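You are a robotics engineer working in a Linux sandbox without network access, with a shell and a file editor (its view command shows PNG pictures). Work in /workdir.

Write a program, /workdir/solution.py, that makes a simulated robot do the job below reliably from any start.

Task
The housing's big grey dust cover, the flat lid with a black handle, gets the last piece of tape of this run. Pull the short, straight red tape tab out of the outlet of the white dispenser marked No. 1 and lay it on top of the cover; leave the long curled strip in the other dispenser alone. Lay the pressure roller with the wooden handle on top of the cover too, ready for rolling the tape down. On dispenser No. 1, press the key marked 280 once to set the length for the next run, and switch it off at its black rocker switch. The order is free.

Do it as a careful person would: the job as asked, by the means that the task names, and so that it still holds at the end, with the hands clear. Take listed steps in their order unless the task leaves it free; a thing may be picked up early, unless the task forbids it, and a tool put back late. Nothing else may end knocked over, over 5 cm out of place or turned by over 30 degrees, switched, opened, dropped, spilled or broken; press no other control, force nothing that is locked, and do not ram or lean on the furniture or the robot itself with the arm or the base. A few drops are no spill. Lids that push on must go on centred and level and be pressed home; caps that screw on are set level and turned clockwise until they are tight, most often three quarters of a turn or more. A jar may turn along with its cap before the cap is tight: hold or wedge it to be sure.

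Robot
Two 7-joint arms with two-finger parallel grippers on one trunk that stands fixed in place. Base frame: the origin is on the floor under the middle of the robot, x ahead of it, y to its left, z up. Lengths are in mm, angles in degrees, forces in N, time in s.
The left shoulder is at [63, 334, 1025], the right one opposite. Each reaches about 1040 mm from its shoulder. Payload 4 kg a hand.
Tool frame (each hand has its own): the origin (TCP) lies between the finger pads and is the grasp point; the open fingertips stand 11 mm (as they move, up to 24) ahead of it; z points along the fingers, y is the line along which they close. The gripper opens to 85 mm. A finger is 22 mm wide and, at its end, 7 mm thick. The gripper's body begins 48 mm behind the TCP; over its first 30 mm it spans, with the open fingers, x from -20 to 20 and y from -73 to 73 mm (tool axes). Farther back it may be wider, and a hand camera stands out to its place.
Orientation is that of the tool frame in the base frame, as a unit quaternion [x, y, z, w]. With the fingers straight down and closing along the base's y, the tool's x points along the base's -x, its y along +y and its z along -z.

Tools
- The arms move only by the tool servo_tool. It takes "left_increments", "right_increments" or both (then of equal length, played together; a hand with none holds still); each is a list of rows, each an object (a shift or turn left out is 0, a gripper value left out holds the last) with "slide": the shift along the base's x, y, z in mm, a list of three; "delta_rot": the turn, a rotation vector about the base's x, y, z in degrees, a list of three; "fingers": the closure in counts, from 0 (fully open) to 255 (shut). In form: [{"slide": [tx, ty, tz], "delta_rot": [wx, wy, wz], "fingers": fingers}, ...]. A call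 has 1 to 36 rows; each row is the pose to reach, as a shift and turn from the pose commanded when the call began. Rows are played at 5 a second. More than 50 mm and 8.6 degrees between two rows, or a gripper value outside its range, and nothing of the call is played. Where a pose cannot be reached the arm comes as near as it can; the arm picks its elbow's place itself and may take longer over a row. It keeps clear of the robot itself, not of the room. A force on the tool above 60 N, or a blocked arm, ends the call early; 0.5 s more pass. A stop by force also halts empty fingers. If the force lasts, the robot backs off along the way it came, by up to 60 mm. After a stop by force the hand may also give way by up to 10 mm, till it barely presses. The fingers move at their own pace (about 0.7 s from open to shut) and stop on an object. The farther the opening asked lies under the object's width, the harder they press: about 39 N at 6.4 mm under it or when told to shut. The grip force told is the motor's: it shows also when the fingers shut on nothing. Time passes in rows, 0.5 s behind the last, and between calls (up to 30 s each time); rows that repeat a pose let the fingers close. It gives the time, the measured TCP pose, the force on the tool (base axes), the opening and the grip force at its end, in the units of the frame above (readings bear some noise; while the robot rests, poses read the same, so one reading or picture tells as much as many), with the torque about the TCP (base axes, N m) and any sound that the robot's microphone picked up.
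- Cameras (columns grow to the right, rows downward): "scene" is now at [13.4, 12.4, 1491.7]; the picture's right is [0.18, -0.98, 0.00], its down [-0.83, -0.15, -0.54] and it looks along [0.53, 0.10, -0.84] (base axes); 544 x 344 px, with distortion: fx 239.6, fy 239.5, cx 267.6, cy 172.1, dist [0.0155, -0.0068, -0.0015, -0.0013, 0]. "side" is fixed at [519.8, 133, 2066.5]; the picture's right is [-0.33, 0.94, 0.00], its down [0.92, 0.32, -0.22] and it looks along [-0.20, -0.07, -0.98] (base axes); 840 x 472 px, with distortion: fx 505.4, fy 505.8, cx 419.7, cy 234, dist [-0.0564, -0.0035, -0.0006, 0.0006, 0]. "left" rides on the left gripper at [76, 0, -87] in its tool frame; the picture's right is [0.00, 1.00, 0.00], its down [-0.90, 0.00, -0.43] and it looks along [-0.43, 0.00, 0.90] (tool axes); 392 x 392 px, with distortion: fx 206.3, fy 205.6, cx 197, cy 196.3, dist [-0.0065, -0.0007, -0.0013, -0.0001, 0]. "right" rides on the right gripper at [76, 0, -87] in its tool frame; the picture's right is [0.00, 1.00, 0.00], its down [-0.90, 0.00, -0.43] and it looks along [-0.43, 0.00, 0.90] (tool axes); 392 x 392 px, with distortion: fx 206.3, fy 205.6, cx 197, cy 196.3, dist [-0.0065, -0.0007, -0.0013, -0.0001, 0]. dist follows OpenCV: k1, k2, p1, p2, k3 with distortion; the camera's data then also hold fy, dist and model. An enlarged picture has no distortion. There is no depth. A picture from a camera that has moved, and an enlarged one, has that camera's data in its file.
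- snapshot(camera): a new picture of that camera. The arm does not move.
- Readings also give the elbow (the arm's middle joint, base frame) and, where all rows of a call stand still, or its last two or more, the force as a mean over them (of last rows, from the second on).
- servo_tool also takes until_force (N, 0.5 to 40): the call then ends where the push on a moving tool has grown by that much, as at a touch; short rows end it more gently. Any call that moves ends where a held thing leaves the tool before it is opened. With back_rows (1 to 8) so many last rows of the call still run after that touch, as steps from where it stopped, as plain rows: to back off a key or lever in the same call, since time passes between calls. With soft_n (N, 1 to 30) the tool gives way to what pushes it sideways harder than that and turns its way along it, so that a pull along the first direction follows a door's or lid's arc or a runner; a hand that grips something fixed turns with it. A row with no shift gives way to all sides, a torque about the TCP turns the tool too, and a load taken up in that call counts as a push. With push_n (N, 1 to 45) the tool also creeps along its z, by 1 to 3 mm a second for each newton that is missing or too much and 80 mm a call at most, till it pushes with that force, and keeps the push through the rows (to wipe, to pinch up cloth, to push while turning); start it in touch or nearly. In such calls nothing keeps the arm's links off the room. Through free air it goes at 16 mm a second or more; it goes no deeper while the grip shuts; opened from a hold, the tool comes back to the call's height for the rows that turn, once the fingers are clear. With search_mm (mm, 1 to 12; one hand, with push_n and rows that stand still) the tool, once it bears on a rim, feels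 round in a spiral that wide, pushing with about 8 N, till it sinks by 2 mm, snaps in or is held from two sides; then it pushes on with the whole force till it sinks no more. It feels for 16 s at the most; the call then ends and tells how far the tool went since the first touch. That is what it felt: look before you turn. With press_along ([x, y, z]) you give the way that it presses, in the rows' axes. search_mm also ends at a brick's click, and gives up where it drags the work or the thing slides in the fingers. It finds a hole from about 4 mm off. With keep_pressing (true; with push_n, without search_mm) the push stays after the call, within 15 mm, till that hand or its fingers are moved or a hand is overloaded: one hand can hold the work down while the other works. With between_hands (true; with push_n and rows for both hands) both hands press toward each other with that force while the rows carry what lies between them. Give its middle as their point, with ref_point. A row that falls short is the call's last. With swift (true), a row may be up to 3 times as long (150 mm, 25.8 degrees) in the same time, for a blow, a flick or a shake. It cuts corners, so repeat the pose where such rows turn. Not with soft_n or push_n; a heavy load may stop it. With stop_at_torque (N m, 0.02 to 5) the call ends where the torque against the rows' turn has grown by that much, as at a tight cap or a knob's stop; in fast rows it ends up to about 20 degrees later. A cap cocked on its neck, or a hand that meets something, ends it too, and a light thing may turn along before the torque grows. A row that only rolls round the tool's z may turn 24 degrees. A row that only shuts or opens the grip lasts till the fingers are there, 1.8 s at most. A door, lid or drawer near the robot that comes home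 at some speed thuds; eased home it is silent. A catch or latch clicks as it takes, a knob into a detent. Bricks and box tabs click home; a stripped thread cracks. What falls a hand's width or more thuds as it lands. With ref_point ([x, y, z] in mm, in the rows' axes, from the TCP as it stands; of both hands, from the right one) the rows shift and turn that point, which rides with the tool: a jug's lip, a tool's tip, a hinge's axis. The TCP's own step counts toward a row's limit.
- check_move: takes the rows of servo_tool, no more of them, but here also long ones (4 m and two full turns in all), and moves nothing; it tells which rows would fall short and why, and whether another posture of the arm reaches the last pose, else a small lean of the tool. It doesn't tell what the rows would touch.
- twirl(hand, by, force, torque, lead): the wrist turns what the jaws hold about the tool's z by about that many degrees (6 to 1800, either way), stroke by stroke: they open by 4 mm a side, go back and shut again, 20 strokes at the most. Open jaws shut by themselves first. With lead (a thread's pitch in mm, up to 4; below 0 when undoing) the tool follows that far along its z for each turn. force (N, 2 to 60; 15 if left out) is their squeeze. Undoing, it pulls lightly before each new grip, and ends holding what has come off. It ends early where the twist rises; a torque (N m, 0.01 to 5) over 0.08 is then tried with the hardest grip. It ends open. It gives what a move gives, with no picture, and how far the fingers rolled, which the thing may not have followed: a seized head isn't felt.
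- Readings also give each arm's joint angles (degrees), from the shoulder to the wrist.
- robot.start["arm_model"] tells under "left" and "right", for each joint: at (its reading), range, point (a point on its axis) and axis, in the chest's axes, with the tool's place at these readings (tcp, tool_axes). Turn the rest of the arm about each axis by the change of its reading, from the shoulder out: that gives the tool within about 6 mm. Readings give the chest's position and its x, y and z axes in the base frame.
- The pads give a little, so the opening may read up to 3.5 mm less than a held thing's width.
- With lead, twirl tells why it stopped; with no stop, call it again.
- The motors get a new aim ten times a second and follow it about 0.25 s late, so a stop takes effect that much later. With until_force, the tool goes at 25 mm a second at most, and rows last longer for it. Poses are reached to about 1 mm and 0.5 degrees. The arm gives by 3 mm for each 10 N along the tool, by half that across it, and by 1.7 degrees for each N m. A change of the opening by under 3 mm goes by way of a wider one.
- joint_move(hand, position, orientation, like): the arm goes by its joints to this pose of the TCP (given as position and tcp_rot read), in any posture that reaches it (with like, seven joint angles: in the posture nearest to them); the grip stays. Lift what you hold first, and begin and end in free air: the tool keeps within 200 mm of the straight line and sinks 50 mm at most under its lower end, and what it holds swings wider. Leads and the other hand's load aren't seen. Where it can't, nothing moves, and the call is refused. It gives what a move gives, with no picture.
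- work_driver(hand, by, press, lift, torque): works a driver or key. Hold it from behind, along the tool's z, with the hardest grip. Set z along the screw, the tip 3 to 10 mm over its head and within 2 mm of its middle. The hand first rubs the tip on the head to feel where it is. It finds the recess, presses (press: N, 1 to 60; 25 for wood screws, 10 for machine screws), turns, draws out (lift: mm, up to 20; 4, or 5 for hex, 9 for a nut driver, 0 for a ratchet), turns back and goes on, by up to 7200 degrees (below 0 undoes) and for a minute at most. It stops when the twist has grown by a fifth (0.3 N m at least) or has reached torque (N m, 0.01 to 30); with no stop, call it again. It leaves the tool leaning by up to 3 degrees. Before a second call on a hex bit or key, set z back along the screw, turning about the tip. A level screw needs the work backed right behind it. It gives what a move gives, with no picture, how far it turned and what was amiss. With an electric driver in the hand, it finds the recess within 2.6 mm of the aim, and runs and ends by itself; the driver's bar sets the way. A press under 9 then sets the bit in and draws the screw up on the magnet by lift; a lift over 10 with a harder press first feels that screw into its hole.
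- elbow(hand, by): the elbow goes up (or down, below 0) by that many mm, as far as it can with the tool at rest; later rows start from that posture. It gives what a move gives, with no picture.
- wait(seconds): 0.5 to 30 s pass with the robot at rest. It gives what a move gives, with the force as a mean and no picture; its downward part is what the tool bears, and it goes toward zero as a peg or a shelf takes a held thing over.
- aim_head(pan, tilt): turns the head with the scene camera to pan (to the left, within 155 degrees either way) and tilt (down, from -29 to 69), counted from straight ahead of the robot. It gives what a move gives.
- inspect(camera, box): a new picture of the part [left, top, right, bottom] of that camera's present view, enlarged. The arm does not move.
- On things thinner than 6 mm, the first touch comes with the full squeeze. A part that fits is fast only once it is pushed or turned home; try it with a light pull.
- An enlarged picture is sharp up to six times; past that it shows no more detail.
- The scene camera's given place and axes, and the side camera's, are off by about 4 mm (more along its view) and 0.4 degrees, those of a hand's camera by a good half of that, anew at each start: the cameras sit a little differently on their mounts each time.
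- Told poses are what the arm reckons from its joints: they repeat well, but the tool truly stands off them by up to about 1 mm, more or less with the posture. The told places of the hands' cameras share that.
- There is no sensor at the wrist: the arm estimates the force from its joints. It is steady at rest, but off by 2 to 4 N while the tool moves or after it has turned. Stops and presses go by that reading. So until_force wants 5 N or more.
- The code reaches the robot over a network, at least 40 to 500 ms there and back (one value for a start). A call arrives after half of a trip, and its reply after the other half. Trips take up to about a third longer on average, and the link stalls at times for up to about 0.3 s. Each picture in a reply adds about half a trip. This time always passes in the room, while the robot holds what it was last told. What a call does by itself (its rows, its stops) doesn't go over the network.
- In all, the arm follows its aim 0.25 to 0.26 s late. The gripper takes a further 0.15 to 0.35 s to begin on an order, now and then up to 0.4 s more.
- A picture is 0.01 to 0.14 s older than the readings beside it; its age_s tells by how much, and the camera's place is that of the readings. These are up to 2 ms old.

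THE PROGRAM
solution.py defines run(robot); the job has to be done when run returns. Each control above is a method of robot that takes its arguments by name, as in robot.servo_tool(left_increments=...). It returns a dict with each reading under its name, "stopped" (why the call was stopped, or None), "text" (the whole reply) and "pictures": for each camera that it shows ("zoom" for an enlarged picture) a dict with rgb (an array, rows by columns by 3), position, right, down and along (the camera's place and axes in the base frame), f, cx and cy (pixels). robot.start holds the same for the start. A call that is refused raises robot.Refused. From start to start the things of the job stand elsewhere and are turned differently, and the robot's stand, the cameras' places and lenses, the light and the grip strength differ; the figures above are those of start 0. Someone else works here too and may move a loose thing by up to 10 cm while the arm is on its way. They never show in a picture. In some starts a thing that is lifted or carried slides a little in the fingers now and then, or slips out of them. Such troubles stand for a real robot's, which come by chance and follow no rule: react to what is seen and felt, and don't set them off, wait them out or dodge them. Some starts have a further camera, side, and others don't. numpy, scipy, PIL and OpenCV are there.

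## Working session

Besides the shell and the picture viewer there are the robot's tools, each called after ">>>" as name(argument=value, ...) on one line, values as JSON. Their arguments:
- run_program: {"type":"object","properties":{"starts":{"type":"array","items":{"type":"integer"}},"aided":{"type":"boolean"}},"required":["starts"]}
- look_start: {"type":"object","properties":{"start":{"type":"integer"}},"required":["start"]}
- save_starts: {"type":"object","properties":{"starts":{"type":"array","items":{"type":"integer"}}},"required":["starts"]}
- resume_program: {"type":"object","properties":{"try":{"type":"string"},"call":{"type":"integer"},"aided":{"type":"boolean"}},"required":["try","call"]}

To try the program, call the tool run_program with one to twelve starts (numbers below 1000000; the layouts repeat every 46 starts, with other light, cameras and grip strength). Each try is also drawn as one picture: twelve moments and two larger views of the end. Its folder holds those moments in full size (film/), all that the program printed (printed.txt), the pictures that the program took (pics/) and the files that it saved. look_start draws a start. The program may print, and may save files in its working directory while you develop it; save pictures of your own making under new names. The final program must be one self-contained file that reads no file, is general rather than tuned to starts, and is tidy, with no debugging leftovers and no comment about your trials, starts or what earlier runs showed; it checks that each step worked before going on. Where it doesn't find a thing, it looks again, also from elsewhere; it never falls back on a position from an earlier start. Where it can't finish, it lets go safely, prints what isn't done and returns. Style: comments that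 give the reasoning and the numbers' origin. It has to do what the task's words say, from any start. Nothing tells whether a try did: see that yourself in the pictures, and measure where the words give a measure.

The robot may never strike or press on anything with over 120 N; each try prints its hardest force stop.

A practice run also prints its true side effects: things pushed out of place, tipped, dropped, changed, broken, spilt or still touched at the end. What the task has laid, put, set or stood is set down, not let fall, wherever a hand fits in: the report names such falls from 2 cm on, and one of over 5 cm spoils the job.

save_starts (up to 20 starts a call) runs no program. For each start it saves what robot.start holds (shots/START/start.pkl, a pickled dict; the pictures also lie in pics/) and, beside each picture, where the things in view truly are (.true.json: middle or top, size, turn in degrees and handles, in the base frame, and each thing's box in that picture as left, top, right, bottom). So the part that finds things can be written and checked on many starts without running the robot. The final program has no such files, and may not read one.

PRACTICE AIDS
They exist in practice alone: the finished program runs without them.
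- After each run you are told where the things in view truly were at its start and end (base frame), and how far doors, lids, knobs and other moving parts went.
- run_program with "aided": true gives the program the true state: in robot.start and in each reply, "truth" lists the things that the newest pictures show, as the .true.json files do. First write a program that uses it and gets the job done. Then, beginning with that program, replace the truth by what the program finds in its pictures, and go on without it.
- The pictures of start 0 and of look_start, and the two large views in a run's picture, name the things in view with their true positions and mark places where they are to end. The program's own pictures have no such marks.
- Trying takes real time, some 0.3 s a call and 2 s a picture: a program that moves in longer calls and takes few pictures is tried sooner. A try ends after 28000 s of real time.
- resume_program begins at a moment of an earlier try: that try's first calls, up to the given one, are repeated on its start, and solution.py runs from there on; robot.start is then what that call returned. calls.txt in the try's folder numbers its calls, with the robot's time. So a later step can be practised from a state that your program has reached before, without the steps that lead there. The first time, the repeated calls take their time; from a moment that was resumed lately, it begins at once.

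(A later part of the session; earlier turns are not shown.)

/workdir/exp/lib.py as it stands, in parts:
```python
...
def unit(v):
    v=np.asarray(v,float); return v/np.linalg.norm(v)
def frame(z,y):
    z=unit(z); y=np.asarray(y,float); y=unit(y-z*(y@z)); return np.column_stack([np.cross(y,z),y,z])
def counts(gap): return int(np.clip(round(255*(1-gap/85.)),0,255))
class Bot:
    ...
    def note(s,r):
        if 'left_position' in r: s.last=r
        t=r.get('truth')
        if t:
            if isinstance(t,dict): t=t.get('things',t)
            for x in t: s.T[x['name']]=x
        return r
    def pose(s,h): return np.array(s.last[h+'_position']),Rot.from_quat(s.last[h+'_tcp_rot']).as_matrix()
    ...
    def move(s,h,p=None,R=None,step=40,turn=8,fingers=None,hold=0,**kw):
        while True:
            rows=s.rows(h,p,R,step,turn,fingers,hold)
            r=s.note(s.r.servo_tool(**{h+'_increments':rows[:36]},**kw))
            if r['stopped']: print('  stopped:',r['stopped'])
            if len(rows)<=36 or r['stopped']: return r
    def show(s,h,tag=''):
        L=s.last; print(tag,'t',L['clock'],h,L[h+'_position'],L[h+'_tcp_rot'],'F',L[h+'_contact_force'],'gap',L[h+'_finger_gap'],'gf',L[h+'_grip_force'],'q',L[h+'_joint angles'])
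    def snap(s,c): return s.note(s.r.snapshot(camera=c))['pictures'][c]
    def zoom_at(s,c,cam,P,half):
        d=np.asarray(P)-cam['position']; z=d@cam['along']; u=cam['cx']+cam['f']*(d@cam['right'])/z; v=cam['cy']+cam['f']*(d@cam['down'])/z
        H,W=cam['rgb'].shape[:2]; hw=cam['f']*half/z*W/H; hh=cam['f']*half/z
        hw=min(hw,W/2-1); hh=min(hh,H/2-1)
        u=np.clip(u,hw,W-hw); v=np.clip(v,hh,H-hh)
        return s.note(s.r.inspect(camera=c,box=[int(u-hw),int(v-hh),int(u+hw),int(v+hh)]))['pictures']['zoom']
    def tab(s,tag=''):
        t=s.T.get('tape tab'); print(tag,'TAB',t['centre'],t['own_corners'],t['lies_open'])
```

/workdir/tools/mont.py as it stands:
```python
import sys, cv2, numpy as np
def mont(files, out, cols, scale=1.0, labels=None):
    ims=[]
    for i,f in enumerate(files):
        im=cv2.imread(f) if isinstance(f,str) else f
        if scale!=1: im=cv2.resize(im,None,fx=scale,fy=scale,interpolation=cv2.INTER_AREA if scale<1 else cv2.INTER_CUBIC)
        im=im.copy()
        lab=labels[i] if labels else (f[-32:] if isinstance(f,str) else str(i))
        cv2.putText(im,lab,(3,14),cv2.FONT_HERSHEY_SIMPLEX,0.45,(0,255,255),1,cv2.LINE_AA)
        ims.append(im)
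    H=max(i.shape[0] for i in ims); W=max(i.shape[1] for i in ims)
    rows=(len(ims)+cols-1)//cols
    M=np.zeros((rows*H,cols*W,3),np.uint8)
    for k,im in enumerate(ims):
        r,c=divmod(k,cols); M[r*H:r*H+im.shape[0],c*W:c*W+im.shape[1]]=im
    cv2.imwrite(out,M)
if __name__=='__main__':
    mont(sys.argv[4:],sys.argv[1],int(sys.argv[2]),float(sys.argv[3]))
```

```bash
cd /workdir; cat > exp/e2.py <<'E'
def run(robot):
    b=Bot(robot)
    c=np.array(b.T['tape tab']['own_corners']); tip=(c[0]+c[1])/2; root=(c[2]+c[3])/2
    ax=b.T['first dispenser power switch']['axis']; v=-unit(ax); u=np.cross(v,[0,0,1])
    b.move('right',[400,-380,1080],frame([0,0,-1],[0,1,0]))
    a=55
    z=np.cos(np.radians(a))*u-np.sin(np.radians(a))*v
    R=frame(z,[0,0,-1]); p=tip+u*6-z*16+[0,0,1]
    b.move('left',[290,-150,930],frame(z+[0,0,-0.7],[0,0,-1]),fingers=counts(35)); b.show('left')
    b.move('left',p-z*50,R); b.show('left')
    b.snap('left'); S=b.snap('scene'); b.snap('side'); C=b.snap('right')
    b.move('left',p,R,step=15); b.show('left')
    b.snap('left'); b.zoom_at('right',C,tip,50); b.tab()
    b.move('left',fingers=255); b.show('left')
    b.snap('left'); b.zoom_at('right',C,tip,50); b.tab()
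    for k in range(3):
        b.move('left',b.pose('left')[0]-u*12,step=3); b.show('left')
        b.snap('left'); b.zoom_at('right',C,tip,50); b.tab()
    b.move('left',b.pose('left')[0]-u*15+[0,0,0],step=5)
    b.snap('left'); b.zoom_at('right',C,tip,70); b.tab()
    b.snap('scene'); b.snap('side')
E
cat exp/lib.py exp/e2.py > solution.py
```

```text
(no output)
```

>>> run_program(starts=[0], aided=true)

```text
start 0: the program ran to its end; ended at 29 s after 27 calls; force stops 0; side effects: disp a strip is still touched; picture: runs/005_start0/film.png
truly, at the start (base frame, mm): tape tab middle [361.0, -259.0, 859.0], its own corners [[330.0, -253.0, 856.0], [333.0, -273.0, 856.0], [392.0, -265.0, 860.0], [389.0, -245.0, 860.0]], 100% lying open; dust cover middle [556.0, 357.0, 806.0], turned -87.0 degrees; pressure roller middle [482.0, -105.0, 793.0], turned 0.0 degrees; first dispenser short length key middle [475.0, -302.0, 936.0], slid to -0.0 (shut 0.0, open 2.0); first dispenser power switch middle [412.0, -311.0, 939.0], turned to 7.0 degrees (shut -7.0, open 7.0); first dispenser roller knob middle [408.0, -253.0, 946.0], turned to 70.0 degrees (shut -70.0, open 70.0); first dispenser feed key middle [437.0, -307.0, 936.0], slid to -0.0 (shut 0.0, open 2.0); first dispenser tab length key middle [456.0, -305.0, 936.0], slid to -0.0 (shut 0.0, open 2.0); second dispenser roller knob middle [426.0, -393.0, 946.0], turned to 70.0 degrees (shut -70.0, open 70.0); first dispenser long length key middle [494.0, -300.0, 936.0], slid to -0.0 (shut 0.0, open 2.0); first dispenser mode switch middle [548.0, -293.0, 939.0], turned to -7.0 degrees (shut -7.0, open 7.0); second dispenser power switch middle [430.0, -451.0, 939.0], turned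 to 7.0 degrees (shut -7.0, open 7.0); second dispenser feed key middle [455.0, -447.0, 936.0], slid to -0.0 (shut 0.0, open 2.0); second dispenser tab length key middle [474.0, -445.0, 936.0], slid to -0.0 (shut 0.0, open 2.0); second dispenser short length key middle [493.0, -442.0, 936.0], slid to -0.0 (shut 0.0, open 2.0); first dispenser reel hub middle [565.0, -238.0, 910.0], turned to 0.0 degrees (shut 0.0, open 360.0)
truly, at the end (base frame, mm): tape tab middle [316.0, -264.0, 857.0], its own corners [[286.0, -259.0, 857.0], [288.0, -278.0, 857.0], [348.0, -269.0, 857.0], [345.0, -250.0, 856.0]], 100% lying open; dust cover middle [556.0, 357.0, 806.0], turned -87.0 degrees; pressure roller middle [482.0, -105.0, 793.0], turned 0.0 degrees; first dispenser short length key middle [432.0, -298.0, 937.0], slid to -0.0 (shut 0.0, open 2.0); first dispenser power switch middle [370.0, -310.0, 938.0], turned to 7.0 degrees (shut -7.0, open 7.0); first dispenser roller knob middle [361.0, -252.0, 944.0], turned to 70.0 degrees (shut -70.0, open 70.0); second dispenser roller knob middle [426.0, -393.0, 946.0], turned to 70.0 degrees (shut -70.0, open 70.0); first dispenser feed key middle [394.0, -305.0, 936.0], slid to -0.0 (shut 0.0, open 2.0); first dispenser tab length key middle [413.0, -302.0, 936.0], slid to -0.0 (shut 0.0, open 2.0); second dispenser power switch middle [430.0, -451.0, 939.0], turned to 7.0 degrees (shut -7.0, open 7.0); first tape dispenser middle [439.0, -257.0, 857.0], turned -79.0 degrees; second dispenser feed key middle [455.0, -447.0, 936.0], slid to -0.0 (shut 0.0, open 2.0); first dispenser long length key middle [450.0, -294.0, 937.0], slid to -0.0 (shut 0.0, open 2.0); second dispenser tab length key middle [474.0, -445.0, 936.0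], slid to -0.0 (shut 0.0, open 2.0); second dispenser short length key middle [493.0, -442.0, 936.0], slid to -0.0 (shut 0.0, open 2.0); short tape strip middle [375.0, -400.0, 788.0], its own corners [[455.0, -379.0, 746.0], [457.0, -399.0, 746.0], [410.0, -405.0, 860.0], [407.0, -385.0, 860.0]], 56% lying open
truly, parts that move: first dispenser short length key slides from 0 (shut) to 2 (open) mm: -0 at the start, -0 to -0 on the way, -0 at the end; first dispenser power switch turns from -7 (shut) to 7 (open) degrees: 7 at the start, 7 to 7 on the way, 7 at the end; first dispenser roller knob turns from -70 (shut) to 70 (open) degrees: 70 at the start, 70 to 70 on the way, 70 at the end; first dispenser feed key slides from 0 (shut) to 2 (open) mm: -0 at the start, -0 to -0 on the way, -0 at the end; first dispenser tab length key slides from 0 (shut) to 2 (open) mm: -0 at the start, -0 to -0 on the way, -0 at the end; second dispenser roller knob turns from -70 (shut) to 70 (open) degrees: 70 at the start, 70 to 70 on the way, 70 at the end; first dispenser long length key slides from 0 (shut) to 2 (open) mm: -0 at the start, -0 to -0 on the way, -0 at the end; first dispenser mode switch turns from -7 (shut) to 7 (open) degrees: -7 at the start, -7 to -7 on the way, -7 at the end
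 t 6.6 left [289.8, -150.0, 930.2] [-0.322, 0.828, -0.429, 0.167] F [1.4, -1.1, -2.5] gap 35.1 gf 0.1 q [120.6, 37.7, 59.8, 134.0, 9.4, -26.2, 44.8]
 t 11.1 left [292.8, -213.5, 856.5] [0.257, -0.658, 0.659, -0.258] F [2.4, -0.5, -0.6] gap 35.1 gf 0.1 q [96.3, 72.0, 12.9, 124.1, -43.8, -92.8, 70.4]
 t 14.7 left [326.9, -250.4, 857.4] [0.253, -0.658, 0.661, -0.256] F [2.7, -0.8, -0.5] gap 35.1 gf 0.0 q [92.9, 71.3, 16.2, 117.6, -38.3, -87.0, 73.1]
 TAB [361.0, -259.0, 859.0] [[330.0, -253.0, 856.0], [333.0, -273.0, 856.0], [392.0, -265.0, 860.0], [389.0, -245.0, 860.0]] 1.0
 t 17.0 left [326.8, -250.2, 857.2] [0.253, -0.658, 0.661, -0.256] F [3.1, -0.9, -0.5] gap 1.1 gf 38.6 q [92.9, 71.3, 16.2, 117.6, -38.3, -87.0, 73.1]
 TAB [361.0, -259.0, 859.0] [[330.0, -253.0, 857.0], [333.0, -273.0, 858.0], [392.0, -265.0, 860.0], [389.0, -245.0, 860.0]] 1.0
 t 19.6 left [325.0, -250.0, 858.5] [0.257, -0.656, 0.66, -0.263] F [16.6, -0.1, 0.0] gap 1.1 gf 39.1 q [93.6, 71.2, 15.8, 117.3, -40.1, -86.6, 74.0]
 TAB [361.0, -259.0, 860.0] [[329.0, -253.0, 859.0], [332.0, -272.0, 859.0], [392.0, -265.0, 860.0], [389.0, -245.0, 860.0]] 1.0
 t 22.1 left [306.3, -253.5, 857.4] [0.254, -0.657, 0.661, -0.258] F [7.4, -0.3, 0.5] gap 1.1 gf 38.5 q [95.4, 71.1, 14.7, 117.4, -41.6, -86.8, 74.6]
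 TAB [342.0, -262.0, 859.0] [[311.0, -257.0, 858.0], [313.0, -276.0, 858.0], [373.0, -268.0, 860.0], [370.0, -249.0, 860.0]] 1.0
 t 24.6 left [294.7, -253.7, 857.4] [0.258, -0.657, 0.66, -0.257] F [8.5, -0.3, 0.2] gap 1.1 gf 39.1 q [96.6, 70.8, 13.8, 117.4, -43.4, -86.6, 75.2]
 TAB [330.0, -262.0, 857.0] [[300.0, -258.0, 857.0], [301.0, -277.0, 857.0], [361.0, -267.0, 858.0], [358.0, -248.0, 857.0]] 1.0
 TAB [316.0, -264.0, 857.0] [[286.0, -259.0, 857.0], [288.0, -278.0, 857.0], [348.0, -269.0, 857.0], [345.0, -250.0, 856.0]] 1.0
```

```bash
cd /workdir; P=runs/005_start0/pics; python3 tools/mont.py tmp/a.png 5 0.8 $(ls $P/*.png | grep -v /000_ | grep -v -e side -e scene); python3 tools/mont.py tmp/b.png 2 1 $(ls $P/*.png | grep -v /000_ | grep -e side -e scene)
```

```text
(no output)
```

View /workdir/tmp/a.png

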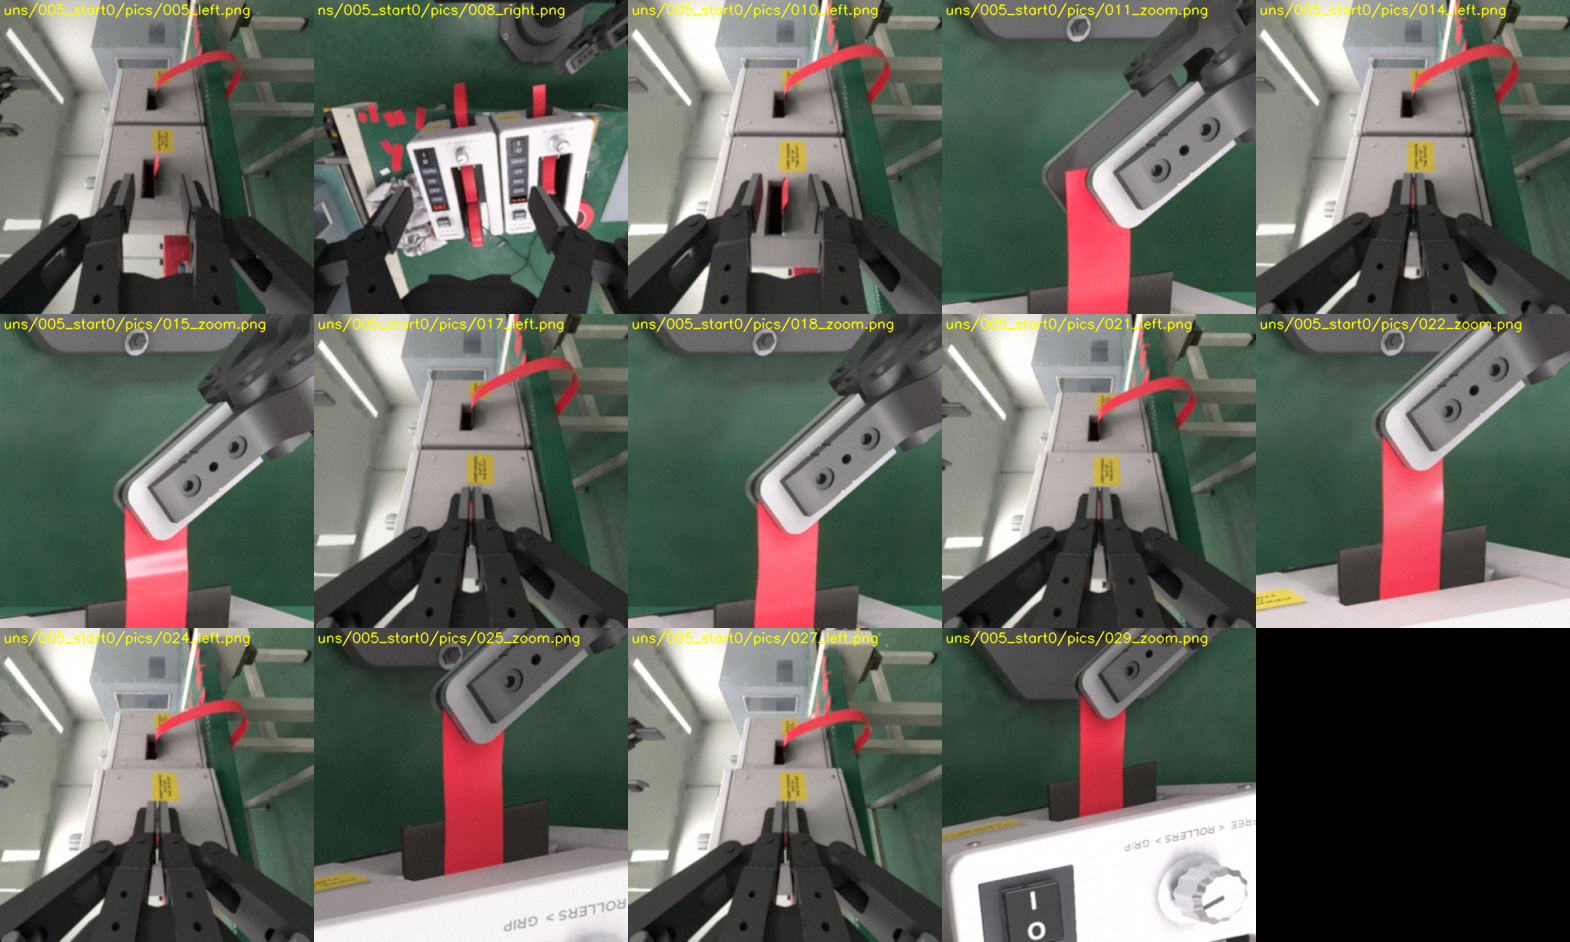

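View /workdir/tmp/b.png

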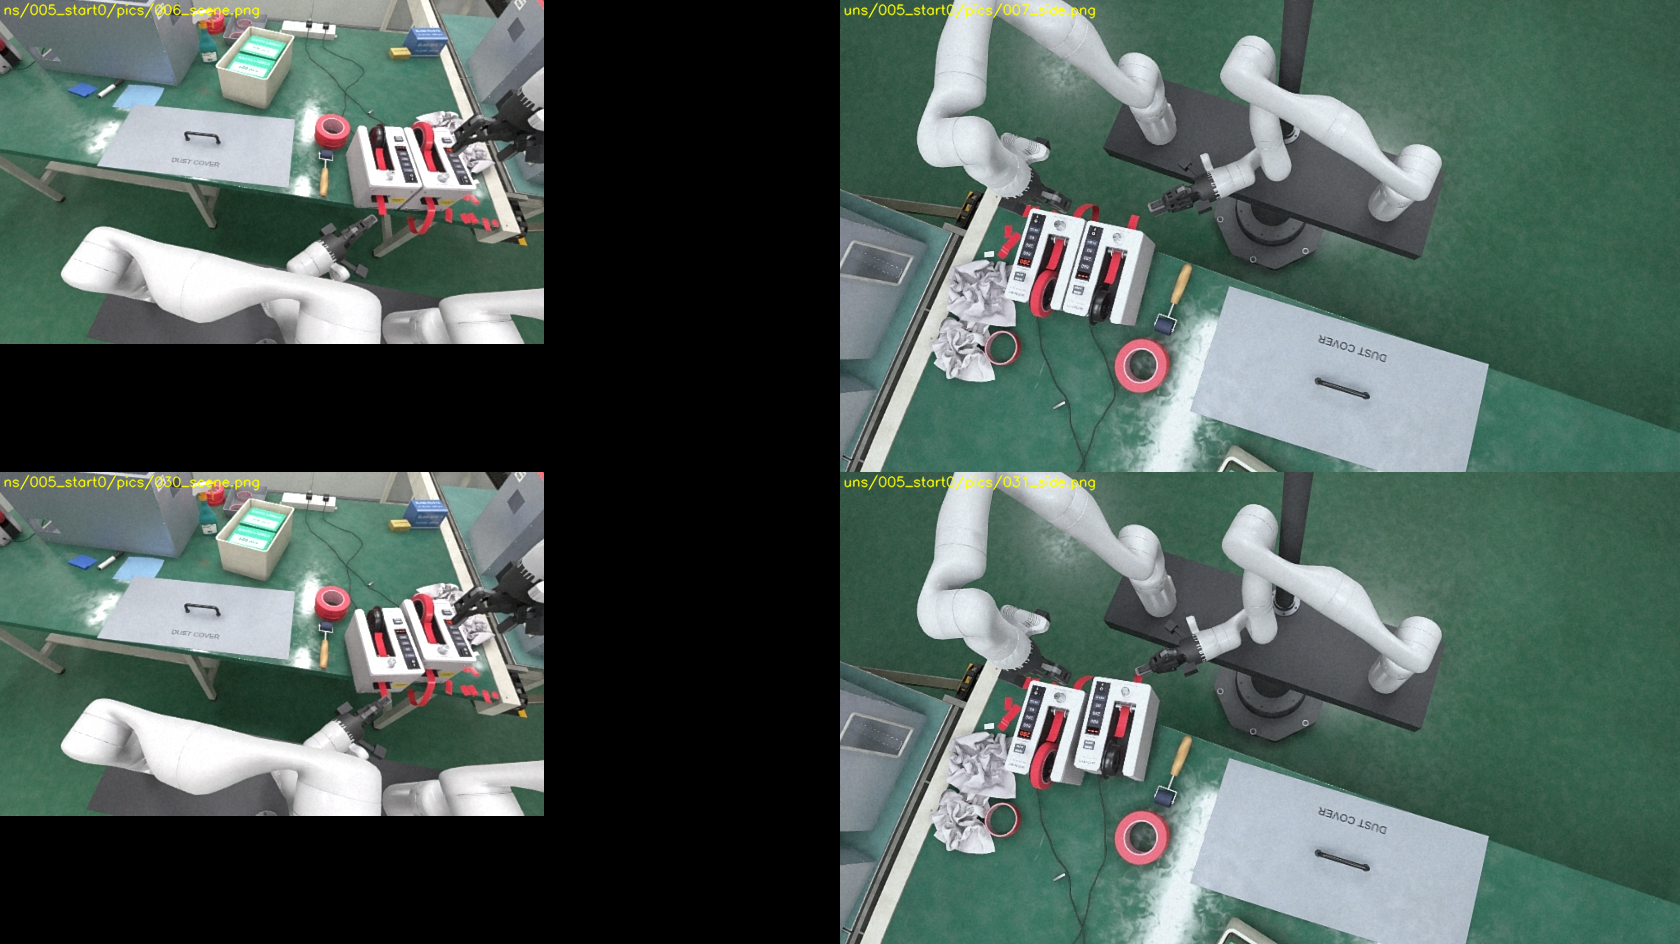

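```bash
cd /workdir; cat runs/005_start0/calls.txt | head -16; cat > exp/e3.py <<'E'
def run(robot):
    b=Bot(robot)
    v=unit([-0.13,0.99,0]); u=np.cross(v,[0,0,1])
    S=b.snap('scene')
    b.move('right',[300,-340,960],frame([0.3,0.3,-1],[-1,1,0]))
    C=b.snap('right'); 
    root=np.array([380,-256,862.])
    b.zoom_at('right',C,root,30); b.zoom_at('scene',S,root,30)
    p,R=b.pose('left')
    for d,h in ((1,6),(3,12),(6,18),(10,24),(10,30),(8,34),(4,36)):
        b.move('left',p+u*d+[0,0,h],step=2); b.show('left',(d,h))
        b.zoom_at('right',C,root,40); b.tab(); print(b.T['first dispenser power switch']['centre'])
E
cat exp/lib.py exp/e3.py > solution.py
```

```text
1 2.2 s servo_tool
2 6.6 s servo_tool
3 11.1 s servo_tool
4 11.4 s snapshot
5 11.8 s snapshot
6 12.3 s snapshot
7 12.8 s snapshot
8 14.7 s servo_tool
9 15.0 s snapshot
10 15.4 s inspect
11 17.0 s servo_tool
12 17.3 s snapshot
13 17.8 s inspect
14 19.6 s servo_tool
15 19.9 s snapshot
16 20.3 s inspect
```

>>> resume_program(try="005_start0", call=13, aided=true)

```text
start 0: the program ran to its end; ended at 36 s after 19 calls; force stops 0; side effects: disp a strip is still touched; picture: runs/006_start0/film.png
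truly, at the start (base frame, mm): tape tab middle [361.0, -259.0, 859.0], its own corners [[330.0, -253.0, 856.0], [333.0, -273.0, 856.0], [392.0, -265.0, 860.0], [389.0, -245.0, 860.0]], 100% lying open; dust cover middle [556.0, 357.0, 806.0], turned -87.0 degrees; pressure roller middle [482.0, -105.0, 793.0], turned 0.0 degrees; first dispenser short length key middle [475.0, -302.0, 936.0], slid to -0.0 (shut 0.0, open 2.0); first dispenser power switch middle [412.0, -311.0, 939.0], turned to 7.0 degrees (shut -7.0, open 7.0); first dispenser roller knob middle [408.0, -253.0, 946.0], turned to 70.0 degrees (shut -70.0, open 70.0); first dispenser feed key middle [437.0, -307.0, 936.0], slid to -0.0 (shut 0.0, open 2.0); first dispenser tab length key middle [456.0, -305.0, 936.0], slid to -0.0 (shut 0.0, open 2.0); second dispenser roller knob middle [426.0, -393.0, 946.0], turned to 70.0 degrees (shut -70.0, open 70.0); first dispenser long length key middle [494.0, -300.0, 936.0], slid to -0.0 (shut 0.0, open 2.0); first dispenser mode switch middle [548.0, -293.0, 939.0], turned to -7.0 degrees (shut -7.0, open 7.0); second dispenser power switch middle [430.0, -451.0, 939.0], turned to 7.0 degrees (shut -7.0, open 7.0); second dispenser feed key middle [455.0, -447.0, 936.0], slid to -0.0 (shut 0.0, open 2.0); second dispenser tab length key middle [474.0, -445.0, 936.0], slid to -0.0 (shut 0.0, open 2.0); second dispenser short length key middle [493.0, -442.0, 936.0], slid to -0.0 (shut 0.0, open 2.0); first dispenser reel hub middle [565.0, -238.0, 910.0], turned to 0.0 degrees (shut 0.0, open 360.0)
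truly, at the end (base frame, mm): tape tab middle [363.0, -258.0, 887.0], its own corners [[335.0, -252.0, 894.0], [337.0, -272.0, 894.0], [386.0, -265.0, 869.0], [384.0, -246.0, 869.0]], 93% lying open; dust cover middle [556.0, 357.0, 806.0], turned -87.0 degrees; pressure roller middle [482.0, -105.0, 793.0], turned 0.0 degrees; first dispenser short length key middle [475.0, -302.0, 936.0], slid to -0.0 (shut 0.0, open 2.0); first dispenser power switch middle [412.0, -311.0, 939.0], turned to 7.0 degrees (shut -7.0, open 7.0); first dispenser roller knob middle [408.0, -253.0, 946.0], turned to 70.0 degrees (shut -70.0, open 70.0); first dispenser feed key middle [437.0, -307.0, 936.0], slid to -0.0 (shut 0.0, open 2.0); second dispenser roller knob middle [426.0, -393.0, 946.0], turned to 70.0 degrees (shut -70.0, open 70.0); first dispenser tab length key middle [456.0, -305.0, 936.0], slid to -0.0 (shut 0.0, open 2.0); first tape dispenser middle [483.0, -259.0, 857.0], turned -82.0 degrees; second dispenser power switch middle [430.0, -451.0, 939.0], turned to 7.0 degrees (shut -7.0, open 7.0); first dispenser long length key middle [494.0, -300.0, 936.0], slid to -0.0 (shut 0.0, open 2.0); short tape strip middle [375.0, -400.0, 788.0], its own corners [[455.0, -379.0, 746.0], [457.0, -399.0, 746.0], [410.0, -405.0, 860.0], [407.0, -385.0, 860.0]], 56% lying open; second dispenser feed key middle [455.0, -447.0, 936.0], slid to -0.0 (shut 0.0, open 2.0); second dispenser tab length key middle [474.0, -445.0, 936.0], slid to -0.0 (shut 0.0, open 2.0); second dispenser short length key middle [493.0, -442.0, 936.0], slid to -0.0 (shut 0.0, open 2.0)
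truly, parts that move: first dispenser short length key slides from 0 (shut) to 2 (open) mm: -0 at the start, -0 to -0 on the way, -0 at the end; first dispenser power switch turns from -7 (shut) to 7 (open) degrees: 7 at the start, 7 to 7 on the way, 7 at the end; first dispenser roller knob turns from -70 (shut) to 70 (open) degrees: 70 at the start, 70 to 70 on the way, 70 at the end; first dispenser feed key slides from 0 (shut) to 2 (open) mm: -0 at the start, -0 to -0 on the way, -0 at the end; first dispenser tab length key slides from 0 (shut) to 2 (open) mm: -0 at the start, -0 to -0 on the way, -0 at the end; second dispenser roller knob turns from -70 (shut) to 70 (open) degrees: 70 at the start, 70 to 70 on the way, 70 at the end; first dispenser long length key slides from 0 (shut) to 2 (open) mm: -0 at the start, -0 to -0 on the way, -0 at the end; first dispenser mode switch turns from -7 (shut) to 7 (open) degrees: -7 at the start, -7 to -7 on the way, -7 at the end
(1, 6) t 23.6 left [327.5, -250.3, 863.0] [0.253, -0.658, 0.661, -0.256] F [2.5, -1.0, -1.6] gap 1.1 gf 38.7 q [92.9, 70.5, 16.4, 118.1, -37.9, -86.7, 73.2]
 TAB [362.0, -259.0, 862.0] [[331.0, -253.0, 863.0], [334.0, -273.0, 864.0], [392.0, -265.0, 860.0], [389.0, -245.0, 860.0]] 1.0
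[412.0, -311.0, 939.0]
(3, 12) t 25.7 left [330.0, -249.9, 869.7] [0.253, -0.658, 0.661, -0.256] F [2.7, -1.0, -2.5] gap 1.1 gf 39.2 q [92.7, 69.5, 16.8, 118.6, -37.3, -86.3, 73.3]
 TAB [363.0, -259.0, 865.0] [[334.0, -253.0, 870.0], [337.0, -273.0, 870.0], [392.0, -265.0, 860.0], [389.0, -245.0, 860.0]] 1.0
[412.0, -311.0, 939.0]
(6, 18) t 27.7 left [333.2, -250.5, 875.2] [0.253, -0.658, 0.661, -0.256] F [2.6, -0.4, -2.2] gap 1.1 gf 38.6 q [92.5, 68.7, 17.1, 118.8, -36.7, -85.8, 73.4]
 TAB [365.0, -259.0, 869.0] [[337.0, -253.0, 875.0], [340.0, -273.0, 876.0], [392.0, -265.0, 860.0], [389.0, -245.0, 860.0]] 1.0
[412.0, -311.0, 939.0]
(10, 24) t 29.8 left [337.0, -248.6, 879.8] [0.254, -0.659, 0.661, -0.256] F [3.5, -0.6, -3.4] gap 1.1 gf 38.6 q [92.1, 68.0, 17.5, 119.4, -36.0, -85.5, 73.3]
 TAB [367.0, -258.0, 874.0] [[340.0, -252.0, 882.0], [342.0, -272.0, 882.0], [392.0, -265.0, 860.0], [389.0, -245.0, 860.0]] 1.0
[412.0, -311.0, 939.0]
(10, 30) t 31.9 left [336.4, -249.2, 887.9] [0.254, -0.659, 0.661, -0.256] F [4.9, -0.5, -3.6] gap 1.1 gf 38.9 q [92.3, 66.8, 17.8, 119.9, -35.8, -85.0, 73.7]
 TAB [367.0, -258.0, 879.0] [[340.0, -252.0, 888.0], [343.0, -272.0, 888.0], [391.0, -265.0, 860.0], [388.0, -246.0, 860.0]] 0.91
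[412.0, -311.0, 939.0]
(8, 34) t 33.5 left [334.4, -249.6, 891.0] [0.254, -0.659, 0.661, -0.256] F [5.0, -0.7, -3.0] gap 1.1 gf 38.7 q [92.5, 66.3, 17.7, 120.1, -35.9, -84.8, 73.9]
 TAB [364.0, -259.0, 881.0] [[338.0, -252.0, 891.0], [341.0, -272.0, 891.0], [385.0, -265.0, 860.0], [384.0, -248.0, 860.0]] 0.89
[412.0, -311.0, 939.0]
(4, 36) t 35.4 left [330.8, -249.4, 893.9] [0.253, -0.658, 0.661, -0.255] F [3.8, -1.4, -2.0] gap 1.1 gf 38.8 q [93.0, 65.8, 17.6, 120.4, -36.3, -84.7, 74.2]
 TAB [360.0, -260.0, 884.0] [[335.0, -252.0, 894.0], [337.0, -272.0, 894.0], [382.0, -267.0, 865.0], [377.0, -250.0, 860.0]] 0.87
[412.0, -311.0, 939.0]
```

```bash
cd /workdir; P=runs/006_start0/pics; python3 tools/mont.py tmp/a.png 4 0.9 $(ls $P/*.png | grep -v /000_ | tail -10)
```

```text
(no output)
```

View /workdir/tmp/a.png

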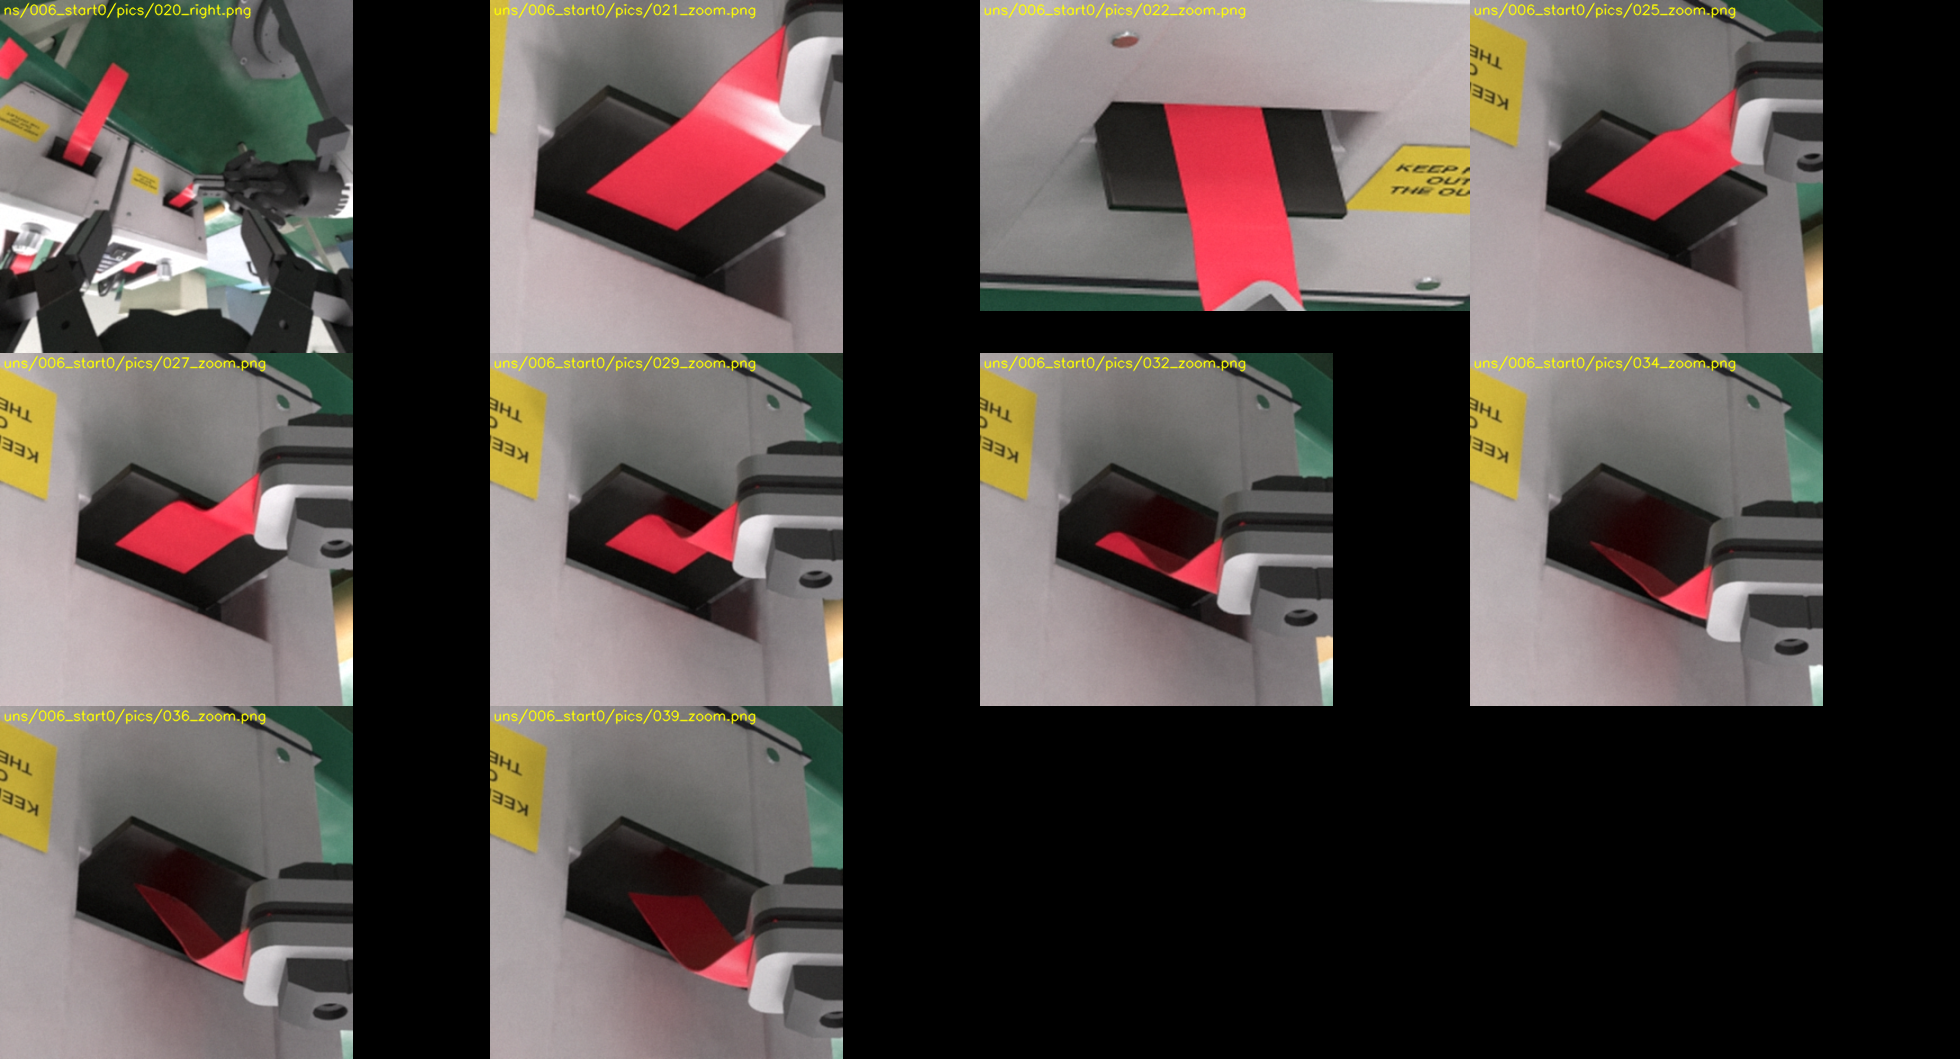

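```bash
cd /workdir; cat >> exp/lib.py <<'E'
def rot(axis,deg): return Rot.from_rotvec(unit(axis)*deg,degrees=True).as_matrix()
def path(b,h,poses,fingers=None,**kw):
    p0,R0=b.pose(h)
    rows=[{'slide':(np.asarray(p)-p0).tolist(),'delta_rot':Rot.from_matrix(R@R0.T).as_rotvec(degrees=True).tolist()} for p,R in poses]
    if fingers is not None: rows[0]['fingers']=fingers
    r=b.note(b.r.servo_tool(**{h+'_increments':rows},**kw))
    if r['stopped']: print('  stopped:',r['stopped'])
    return r
UP=np.array([0,0,1.])
E
cat > exp/e4.py <<'E'
def run(robot):
    b=Bot(robot)
    c=np.array(b.T['tape tab']['own_corners']); tip=(c[0]+c[1])/2; root=(c[2]+c[3])/2
    ax=b.T['first dispenser power switch']['axis']; v=-unit(ax); u=np.cross(v,[0,0,1])
    cov=b.T['dust cover']
    # fingertip length
    sw=np.array(b.T['first dispenser power switch']['centre'])
    q=sw-u*8+v*100; q[2]=934+45
    b.move('right',q+[0,0,40],frame([0,0,-1],[0,1,0]),fingers=255); b.move('right',q)
    b.move('right',q-[0,0,35],step=2,until_force=6); b.show('right','touch')
    b.move('right',q+[0,0,60])
    b.move('right',tip+[-10,-110,150],frame([0.3,0.3,-1],[-1,1,0]),fingers=0)
    a=45
    z=np.cos(np.radians(a))*u-np.sin(np.radians(a))*v
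    R=frame(z,[0,0,-1]); Et=np.array([-9.7,0,22.7])
    E0=tip+u*13; E0[2]=858.5
    p=E0-R@Et
    b.move('left',p-z*50+[0,40,70],frame(z+[0,0,-0.7],[0,0,-1]),fingers=counts(35)); b.show('left')
    b.move('left',p-z*50,R); b.show('left'); print(p-z*50)
    C=b.snap('right')
    b.move('left',p,R,step=15); b.show('left'); print(p)
    b.move('left',fingers=255); b.show('left')
    b.snap('side'); b.zoom_at('right',C,tip+u*25,45); b.tab()
    def at(s,h,pitch):
        Rp=rot(v,pitch)@R
        return E0+u*s+UP*h-Rp@Et,Rp
    poses=[at(7*(k/10)**2,17*k/10,45*k/10) for k in range(1,11)]+[at(7+7*k/10,17+17*k/10,45) for k in range(1,11)]
    path(b,'left',poses); b.show('left'); b.zoom_at('right',C,tip+u*25,45); b.tab()
    path(b,'left',[at(14-5*k/8,34+16*k/8,45) for k in range(1,9)]); b.show('left'); b.zoom_at('right',C,tip+u*25,45); b.tab()
    b.move('left',*at(-15,70,45),step=10); b.show('left'); b.zoom_at('right',C,tip+u*10+UP*50,45); b.tab()
    b.snap('left')
    print(b.T['first dispenser power switch']['centre'])
    # carry
    G=np.array(cov['centre']); G[1]-=200; G[0]-=20; G[2]=783
    Rl=rot(v,60)@R
    b.move('left',np.array([400,-50,980.]),Rl); b.show('left')
    b.move('left',G+UP*70-Rl@Et,Rl); b.show('left'); b.snap('left'); b.tab()
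    b.move('right',G+[10,-150,40],frame([0,1,-0.75],[-1,0,0])); b.show('right'); C=b.snap('right')
    b.zoom_at('right',C,G+UP*30,60); b.tab(); print(G)
E
cat exp/lib.py exp/e4.py > solution.py
```

```text
(no output)
```

>>> run_program(starts=[6], aided=true)

```text
start 6: the program ran to its end; ended at 40 s after 25 calls; force stops 1, the hardest at 68 N; side effects: disp a was pushed out of place; disp a is still touched; disp a strip is still touched; picture: runs/007_start6/film.png
truly, at the start (base frame, mm): tape tab middle [311.0, -259.0, 859.0], its own corners [[280.0, -253.0, 856.0], [283.0, -273.0, 856.0], [342.0, -265.0, 860.0], [339.0, -245.0, 860.0]], 100% lying open; dust cover middle [484.0, 387.0, 806.0], turned 86.0 degrees; pressure roller middle [432.0, -105.0, 793.0], turned 0.0 degrees; first dispenser short length key middle [425.0, -302.0, 936.0], slid to -0.0 (shut 0.0, open 2.0); first dispenser power switch middle [362.0, -311.0, 939.0], turned to 7.0 degrees (shut -7.0, open 7.0); first dispenser roller knob middle [358.0, -253.0, 946.0], turned to 70.0 degrees (shut -70.0, open 70.0); first dispenser tab length key middle [406.0, -305.0, 936.0], slid to -0.0 (shut 0.0, open 2.0); first dispenser feed key middle [387.0, -307.0, 936.0], slid to -0.0 (shut 0.0, open 2.0); first dispenser long length key middle [444.0, -300.0, 936.0], slid to -0.0 (shut 0.0, open 2.0); first dispenser mode switch middle [498.0, -293.0, 939.0], turned to -7.0 degrees (shut -7.0, open 7.0); second dispenser roller knob middle [376.0, -393.0, 946.0], turned to 70.0 degrees (shut -70.0, open 70.0); first dispenser reel hub middle [515.0, -238.0, 910.0], turned to 0.0 degrees (shut 0.0, open 360.0); second dispenser power switch middle [380.0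, -451.0, 939.0], turned to 7.0 degrees (shut -7.0, open 7.0); second dispenser tab length key middle [424.0, -445.0, 936.0], slid to -0.0 (shut 0.0, open 2.0); second dispenser feed key middle [405.0, -447.0, 936.0], slid to -0.0 (shut 0.0, open 2.0); second dispenser short length key middle [443.0, -442.0, 936.0], slid to -0.0 (shut 0.0, open 2.0)
truly, at the end (base frame, mm): tape tab middle [470.0, 187.0, 837.0], its own corners [[456.0, 195.0, 864.0], [459.0, 175.0, 864.0], [482.0, 179.0, 809.0], [480.0, 199.0, 809.0]], 53% lying open; dust cover middle [484.0, 387.0, 806.0], turned 86.0 degrees; pressure roller middle [444.0, -81.0, 793.0], turned -16.0 degrees; first dispenser short length key middle [423.0, -212.0, 936.0], slid to -0.0 (shut 0.0, open 2.0); first dispenser power switch middle [364.0, -191.0, 939.0], turned to 7.0 degrees (shut -7.0, open 7.0); first dispenser roller knob middle [387.0, -137.0, 946.0], turned to 70.0 degrees (shut -70.0, open 70.0); first dispenser feed key middle [387.0, -199.0, 936.0], slid to -0.0 (shut 0.0, open 2.0); first dispenser tab length key middle [405.0, -206.0, 936.0], slid to -0.0 (shut 0.0, open 2.0); first tape dispenser middle [450.0, -178.0, 857.0], turned -110.0 degrees; first dispenser mode switch middle [492.0, -238.0, 939.0], turned to -7.0 degrees (shut -7.0, open 7.0); first dispenser reel hub middle [533.0, -198.0, 910.0], turned to -0.0 degrees (shut 0.0, open 360.0); pressure roller wheel middle [521.0, -102.0, 797.0], turned to 35.2 degrees (shut 0.0, open 360.0); second dispenser roller knob middle [376.0, -393.0, 946.0], turned to 70.0 degrees (shut -70.0, open 70.0); tape roll middle [627.0, -111.0, 830.0], turned -6.0 degrees; tape roll middle [629.0, -113.0, 810.0], turned -46.0 degrees; tape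 roll middle [532.0, -371.0, 909.0], turned -82.0 degrees
truly, parts that move: first dispenser short length key slides from 0 (shut) to 2 (open) mm: -0 at the start, -0 to -0 on the way, -0 at the end; first dispenser power switch turns from -7 (shut) to 7 (open) degrees: 7 at the start, 7 to 7 on the way, 7 at the end; first dispenser roller knob turns from -70 (shut) to 70 (open) degrees: 70 at the start, 70 to 70 on the way, 70 at the end; first dispenser tab length key slides from 0 (shut) to 2 (open) mm: -0 at the start, -0 to -0 on the way, -0 at the end; first dispenser feed key slides from 0 (shut) to 2 (open) mm: -0 at the start, -0 to -0 on the way, -0 at the end; first dispenser long length key slides from 0 (shut) to 2 (open) mm: -0 at the start, -0 to -0 on the way, -0 at the end; first dispenser mode switch turns from -7 (shut) to 7 (open) degrees: -7 at the start, -7 to -7 on the way, -7 at the end; second dispenser roller knob turns from -70 (shut) to 70 (open) degrees: 70 at the start, 70 to 70 on the way, 70 at the end
ap 34.8 gf 0.0 q [87.6, 31.5, -9.2, 121.3, 101.5, 48.7, -55.3]
 t 16.0 left [230.8, -197.3, 906.2] [-0.372, 0.753, -0.487, 0.238] F [-4.1, 1.5, -0.1] gap 34.8 gf 0.1 q [91.7, 42.5, -9.0, 123.5, 112.8, 64.8, -73.1]
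[ 230.81977524 -224.72482201  858.5       ]
 t 18.4 left [270.0, -255.6, 859.6] [0.311, -0.633, 0.635, -0.317] F [-1.7, 0.7, -1.0] gap 34.8 gf 0.1 q [92.6, 69.7, -3.4, 109.3, 123.6, 92.5, -87.1]
[ 270.47728594 -255.17612486  858.5       ]
 t 20.3 left [270.2, -255.0, 859.1] [0.311, -0.633, 0.634, -0.317] F [-2.0, 0.7, -0.6] gap 1.2 gf 26.8 q [92.6, 69.8, -3.4, 109.4, 123.7, 92.5, -87.1]
 TAB [311.0, -259.0, 860.0] [[280.0, -253.0, 859.0], [283.0, -273.0, 859.0], [342.0, -265.0, 860.0], [339.0, -245.0, 860.0]] 1.0
 t 25.9 left [291.8, -252.2, 908.5] [-0.545, 0.673, -0.499, 0.03] F [0.1, 2.0, -2.7] gap 1.2 gf 26.5 q [68.6, 41.1, -19.5, 117.3, 129.1, 51.7, -95.1]
 TAB [320.0, -258.0, 879.0] [[299.0, -251.0, 901.0], [302.0, -271.0, 901.0], [342.0, -265.0, 860.0], [339.0, -245.0, 860.0]] 0.85
 t 28.7 left [285.6, -253.1, 924.6] [-0.545, 0.673, -0.499, 0.03] F [-2.6, -0.4, -2.1] gap 1.2 gf 27.1 q [69.2, 38.8, -19.9, 117.0, 126.1, 50.4, -92.6]
 TAB [312.0, -259.0, 894.0] [[293.0, -252.0, 918.0], [295.0, -272.0, 917.0], [330.0, -266.0, 869.0], [327.0, -246.0, 869.0]] 0.73
 t 30.6 left [262.0, -257.0, 945.1] [-0.547, 0.673, -0.497, 0.035] F [-0.4, 1.6, -0.5] gap 1.2 gf 26.7 q [72.5, 36.2, -20.5, 115.4, 118.3, 50.0, -87.2]
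 TAB [289.0, -262.0, 915.0] [[269.0, -256.0, 938.0], [272.0, -275.0, 938.0], [306.0, -269.0, 889.0], [303.0, -249.0, 890.0]] 0.73
[362.0, -311.0, 939.0]
 t 33.8 left [399.9, -49.3, 980.1] [-0.606, 0.662, -0.438, -0.062] F [-1.8, 1.1, -0.2] gap 1.2 gf 26.3 q [6.5, 18.8, -42.3, 132.8, 176.5, 18.7, -122.3]
 t 36.2 left [451.2, 194.6, 872.9] [-0.606, 0.662, -0.436, -0.064] F [-0.6, -0.3, -0.3] gap 1.2 gf 26.8 q [-57.9, 57.2, -65.8, 139.4, 176.2, 12.4, -63.7]
 TAB [470.0, 188.0, 837.0] [[456.0, 195.0, 864.0], [459.0, 176.0, 864.0], [483.0, 180.0, 809.0], [480.0, 199.0, 809.0]] 0.51
  stopped: stopped in row 9 (right hand): the force on the tool passed its limit at 68 N (the readings are from after the stop); the commanded pose is now the measured one
 t 39.2 right [387.7, -135.5, 931.4] [-0.543, 0.763, 0.214, 0.279] F [-11.3, -7.8, 18.5] gap 78.0 gf 0.0 q [-47.0, 78.7, -112.6, 132.8, 78.9, 58.9, 158.4]
 TAB [470.0, 187.0, 837.0] [[456.0, 195.0, 864.0], [459.0, 175.0, 864.0], [482.0, 179.0, 809.0], [479.0, 199.0, 809.0]] 0.53
[464. 187. 783.]
```

```bash
cd /workdir; head -4 runs/007_start6/printed.txt; cat runs/007_start6/calls.txt | tr '\n' ';'; P=runs/007_start6/pics; python3 tools/mont.py tmp/a.png 4 0.8 $(ls $P/*.png | grep -v /000_ | grep -v side | head -8)
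```

```text
  stopped: stopped in row 13 (right hand): the force on the tool changed by as much as was asked; the commanded pose now lies on the row's line, as far along as the tool got
touch t 6.2 right [341.0, -212.5, 958.0] [0.001, 1.0, 0.0, 0.001] F [-2.5, 1.6, 0.7] gap 0.0 gf 16.9 q [-35.8, 18.2, -71.9, 116.6, 20.3, 59.2, 133.9]
 t 14.8 left [231.2, -185.1, 928.7] [-0.391, 0.796, -0.414, 0.202] F [-0.9, 1.7, -2.1] gap 34.8 gf 0.0 q [87.6, 31.5, -9.2, 121.3, 101.5, 48.7, -55.3]
 t 16.0 left [230.8, -197.3, 906.2] [-0.372, 0.753, -0.487, 0.238] F [-4.1, 1.5, -0.1] gap 34.8 gf 0.1 q [91.7, 42.5, -9.0, 123.5, 112.8, 64.8, -73.1]
1 1.7 s servo_tool;2 2.8 s servo_tool;3 6.2 s servo_tool;4 7.5 s servo_tool;5 9.9 s servo_tool;6 14.8 s servo_tool;7 16.0 s servo_tool;8 16.3 s snapshot;9 18.4 s servo_tool;10 20.3 s servo_tool;11 20.6 s snapshot;12 21.0 s inspect;13 25.9 s servo_tool;14 26.2 s inspect;15 28.7 s servo_tool;16 29.0 s inspect;17 30.6 s servo_tool;18 30.9 s inspect;19 31.3 s snapshot;20 33.8 s servo_tool;21 36.2 s servo_tool;22 36.6 s snapshot;23 39.2 s servo_tool;24 39.5 s snapshot;25 39.9 s inspect;
```

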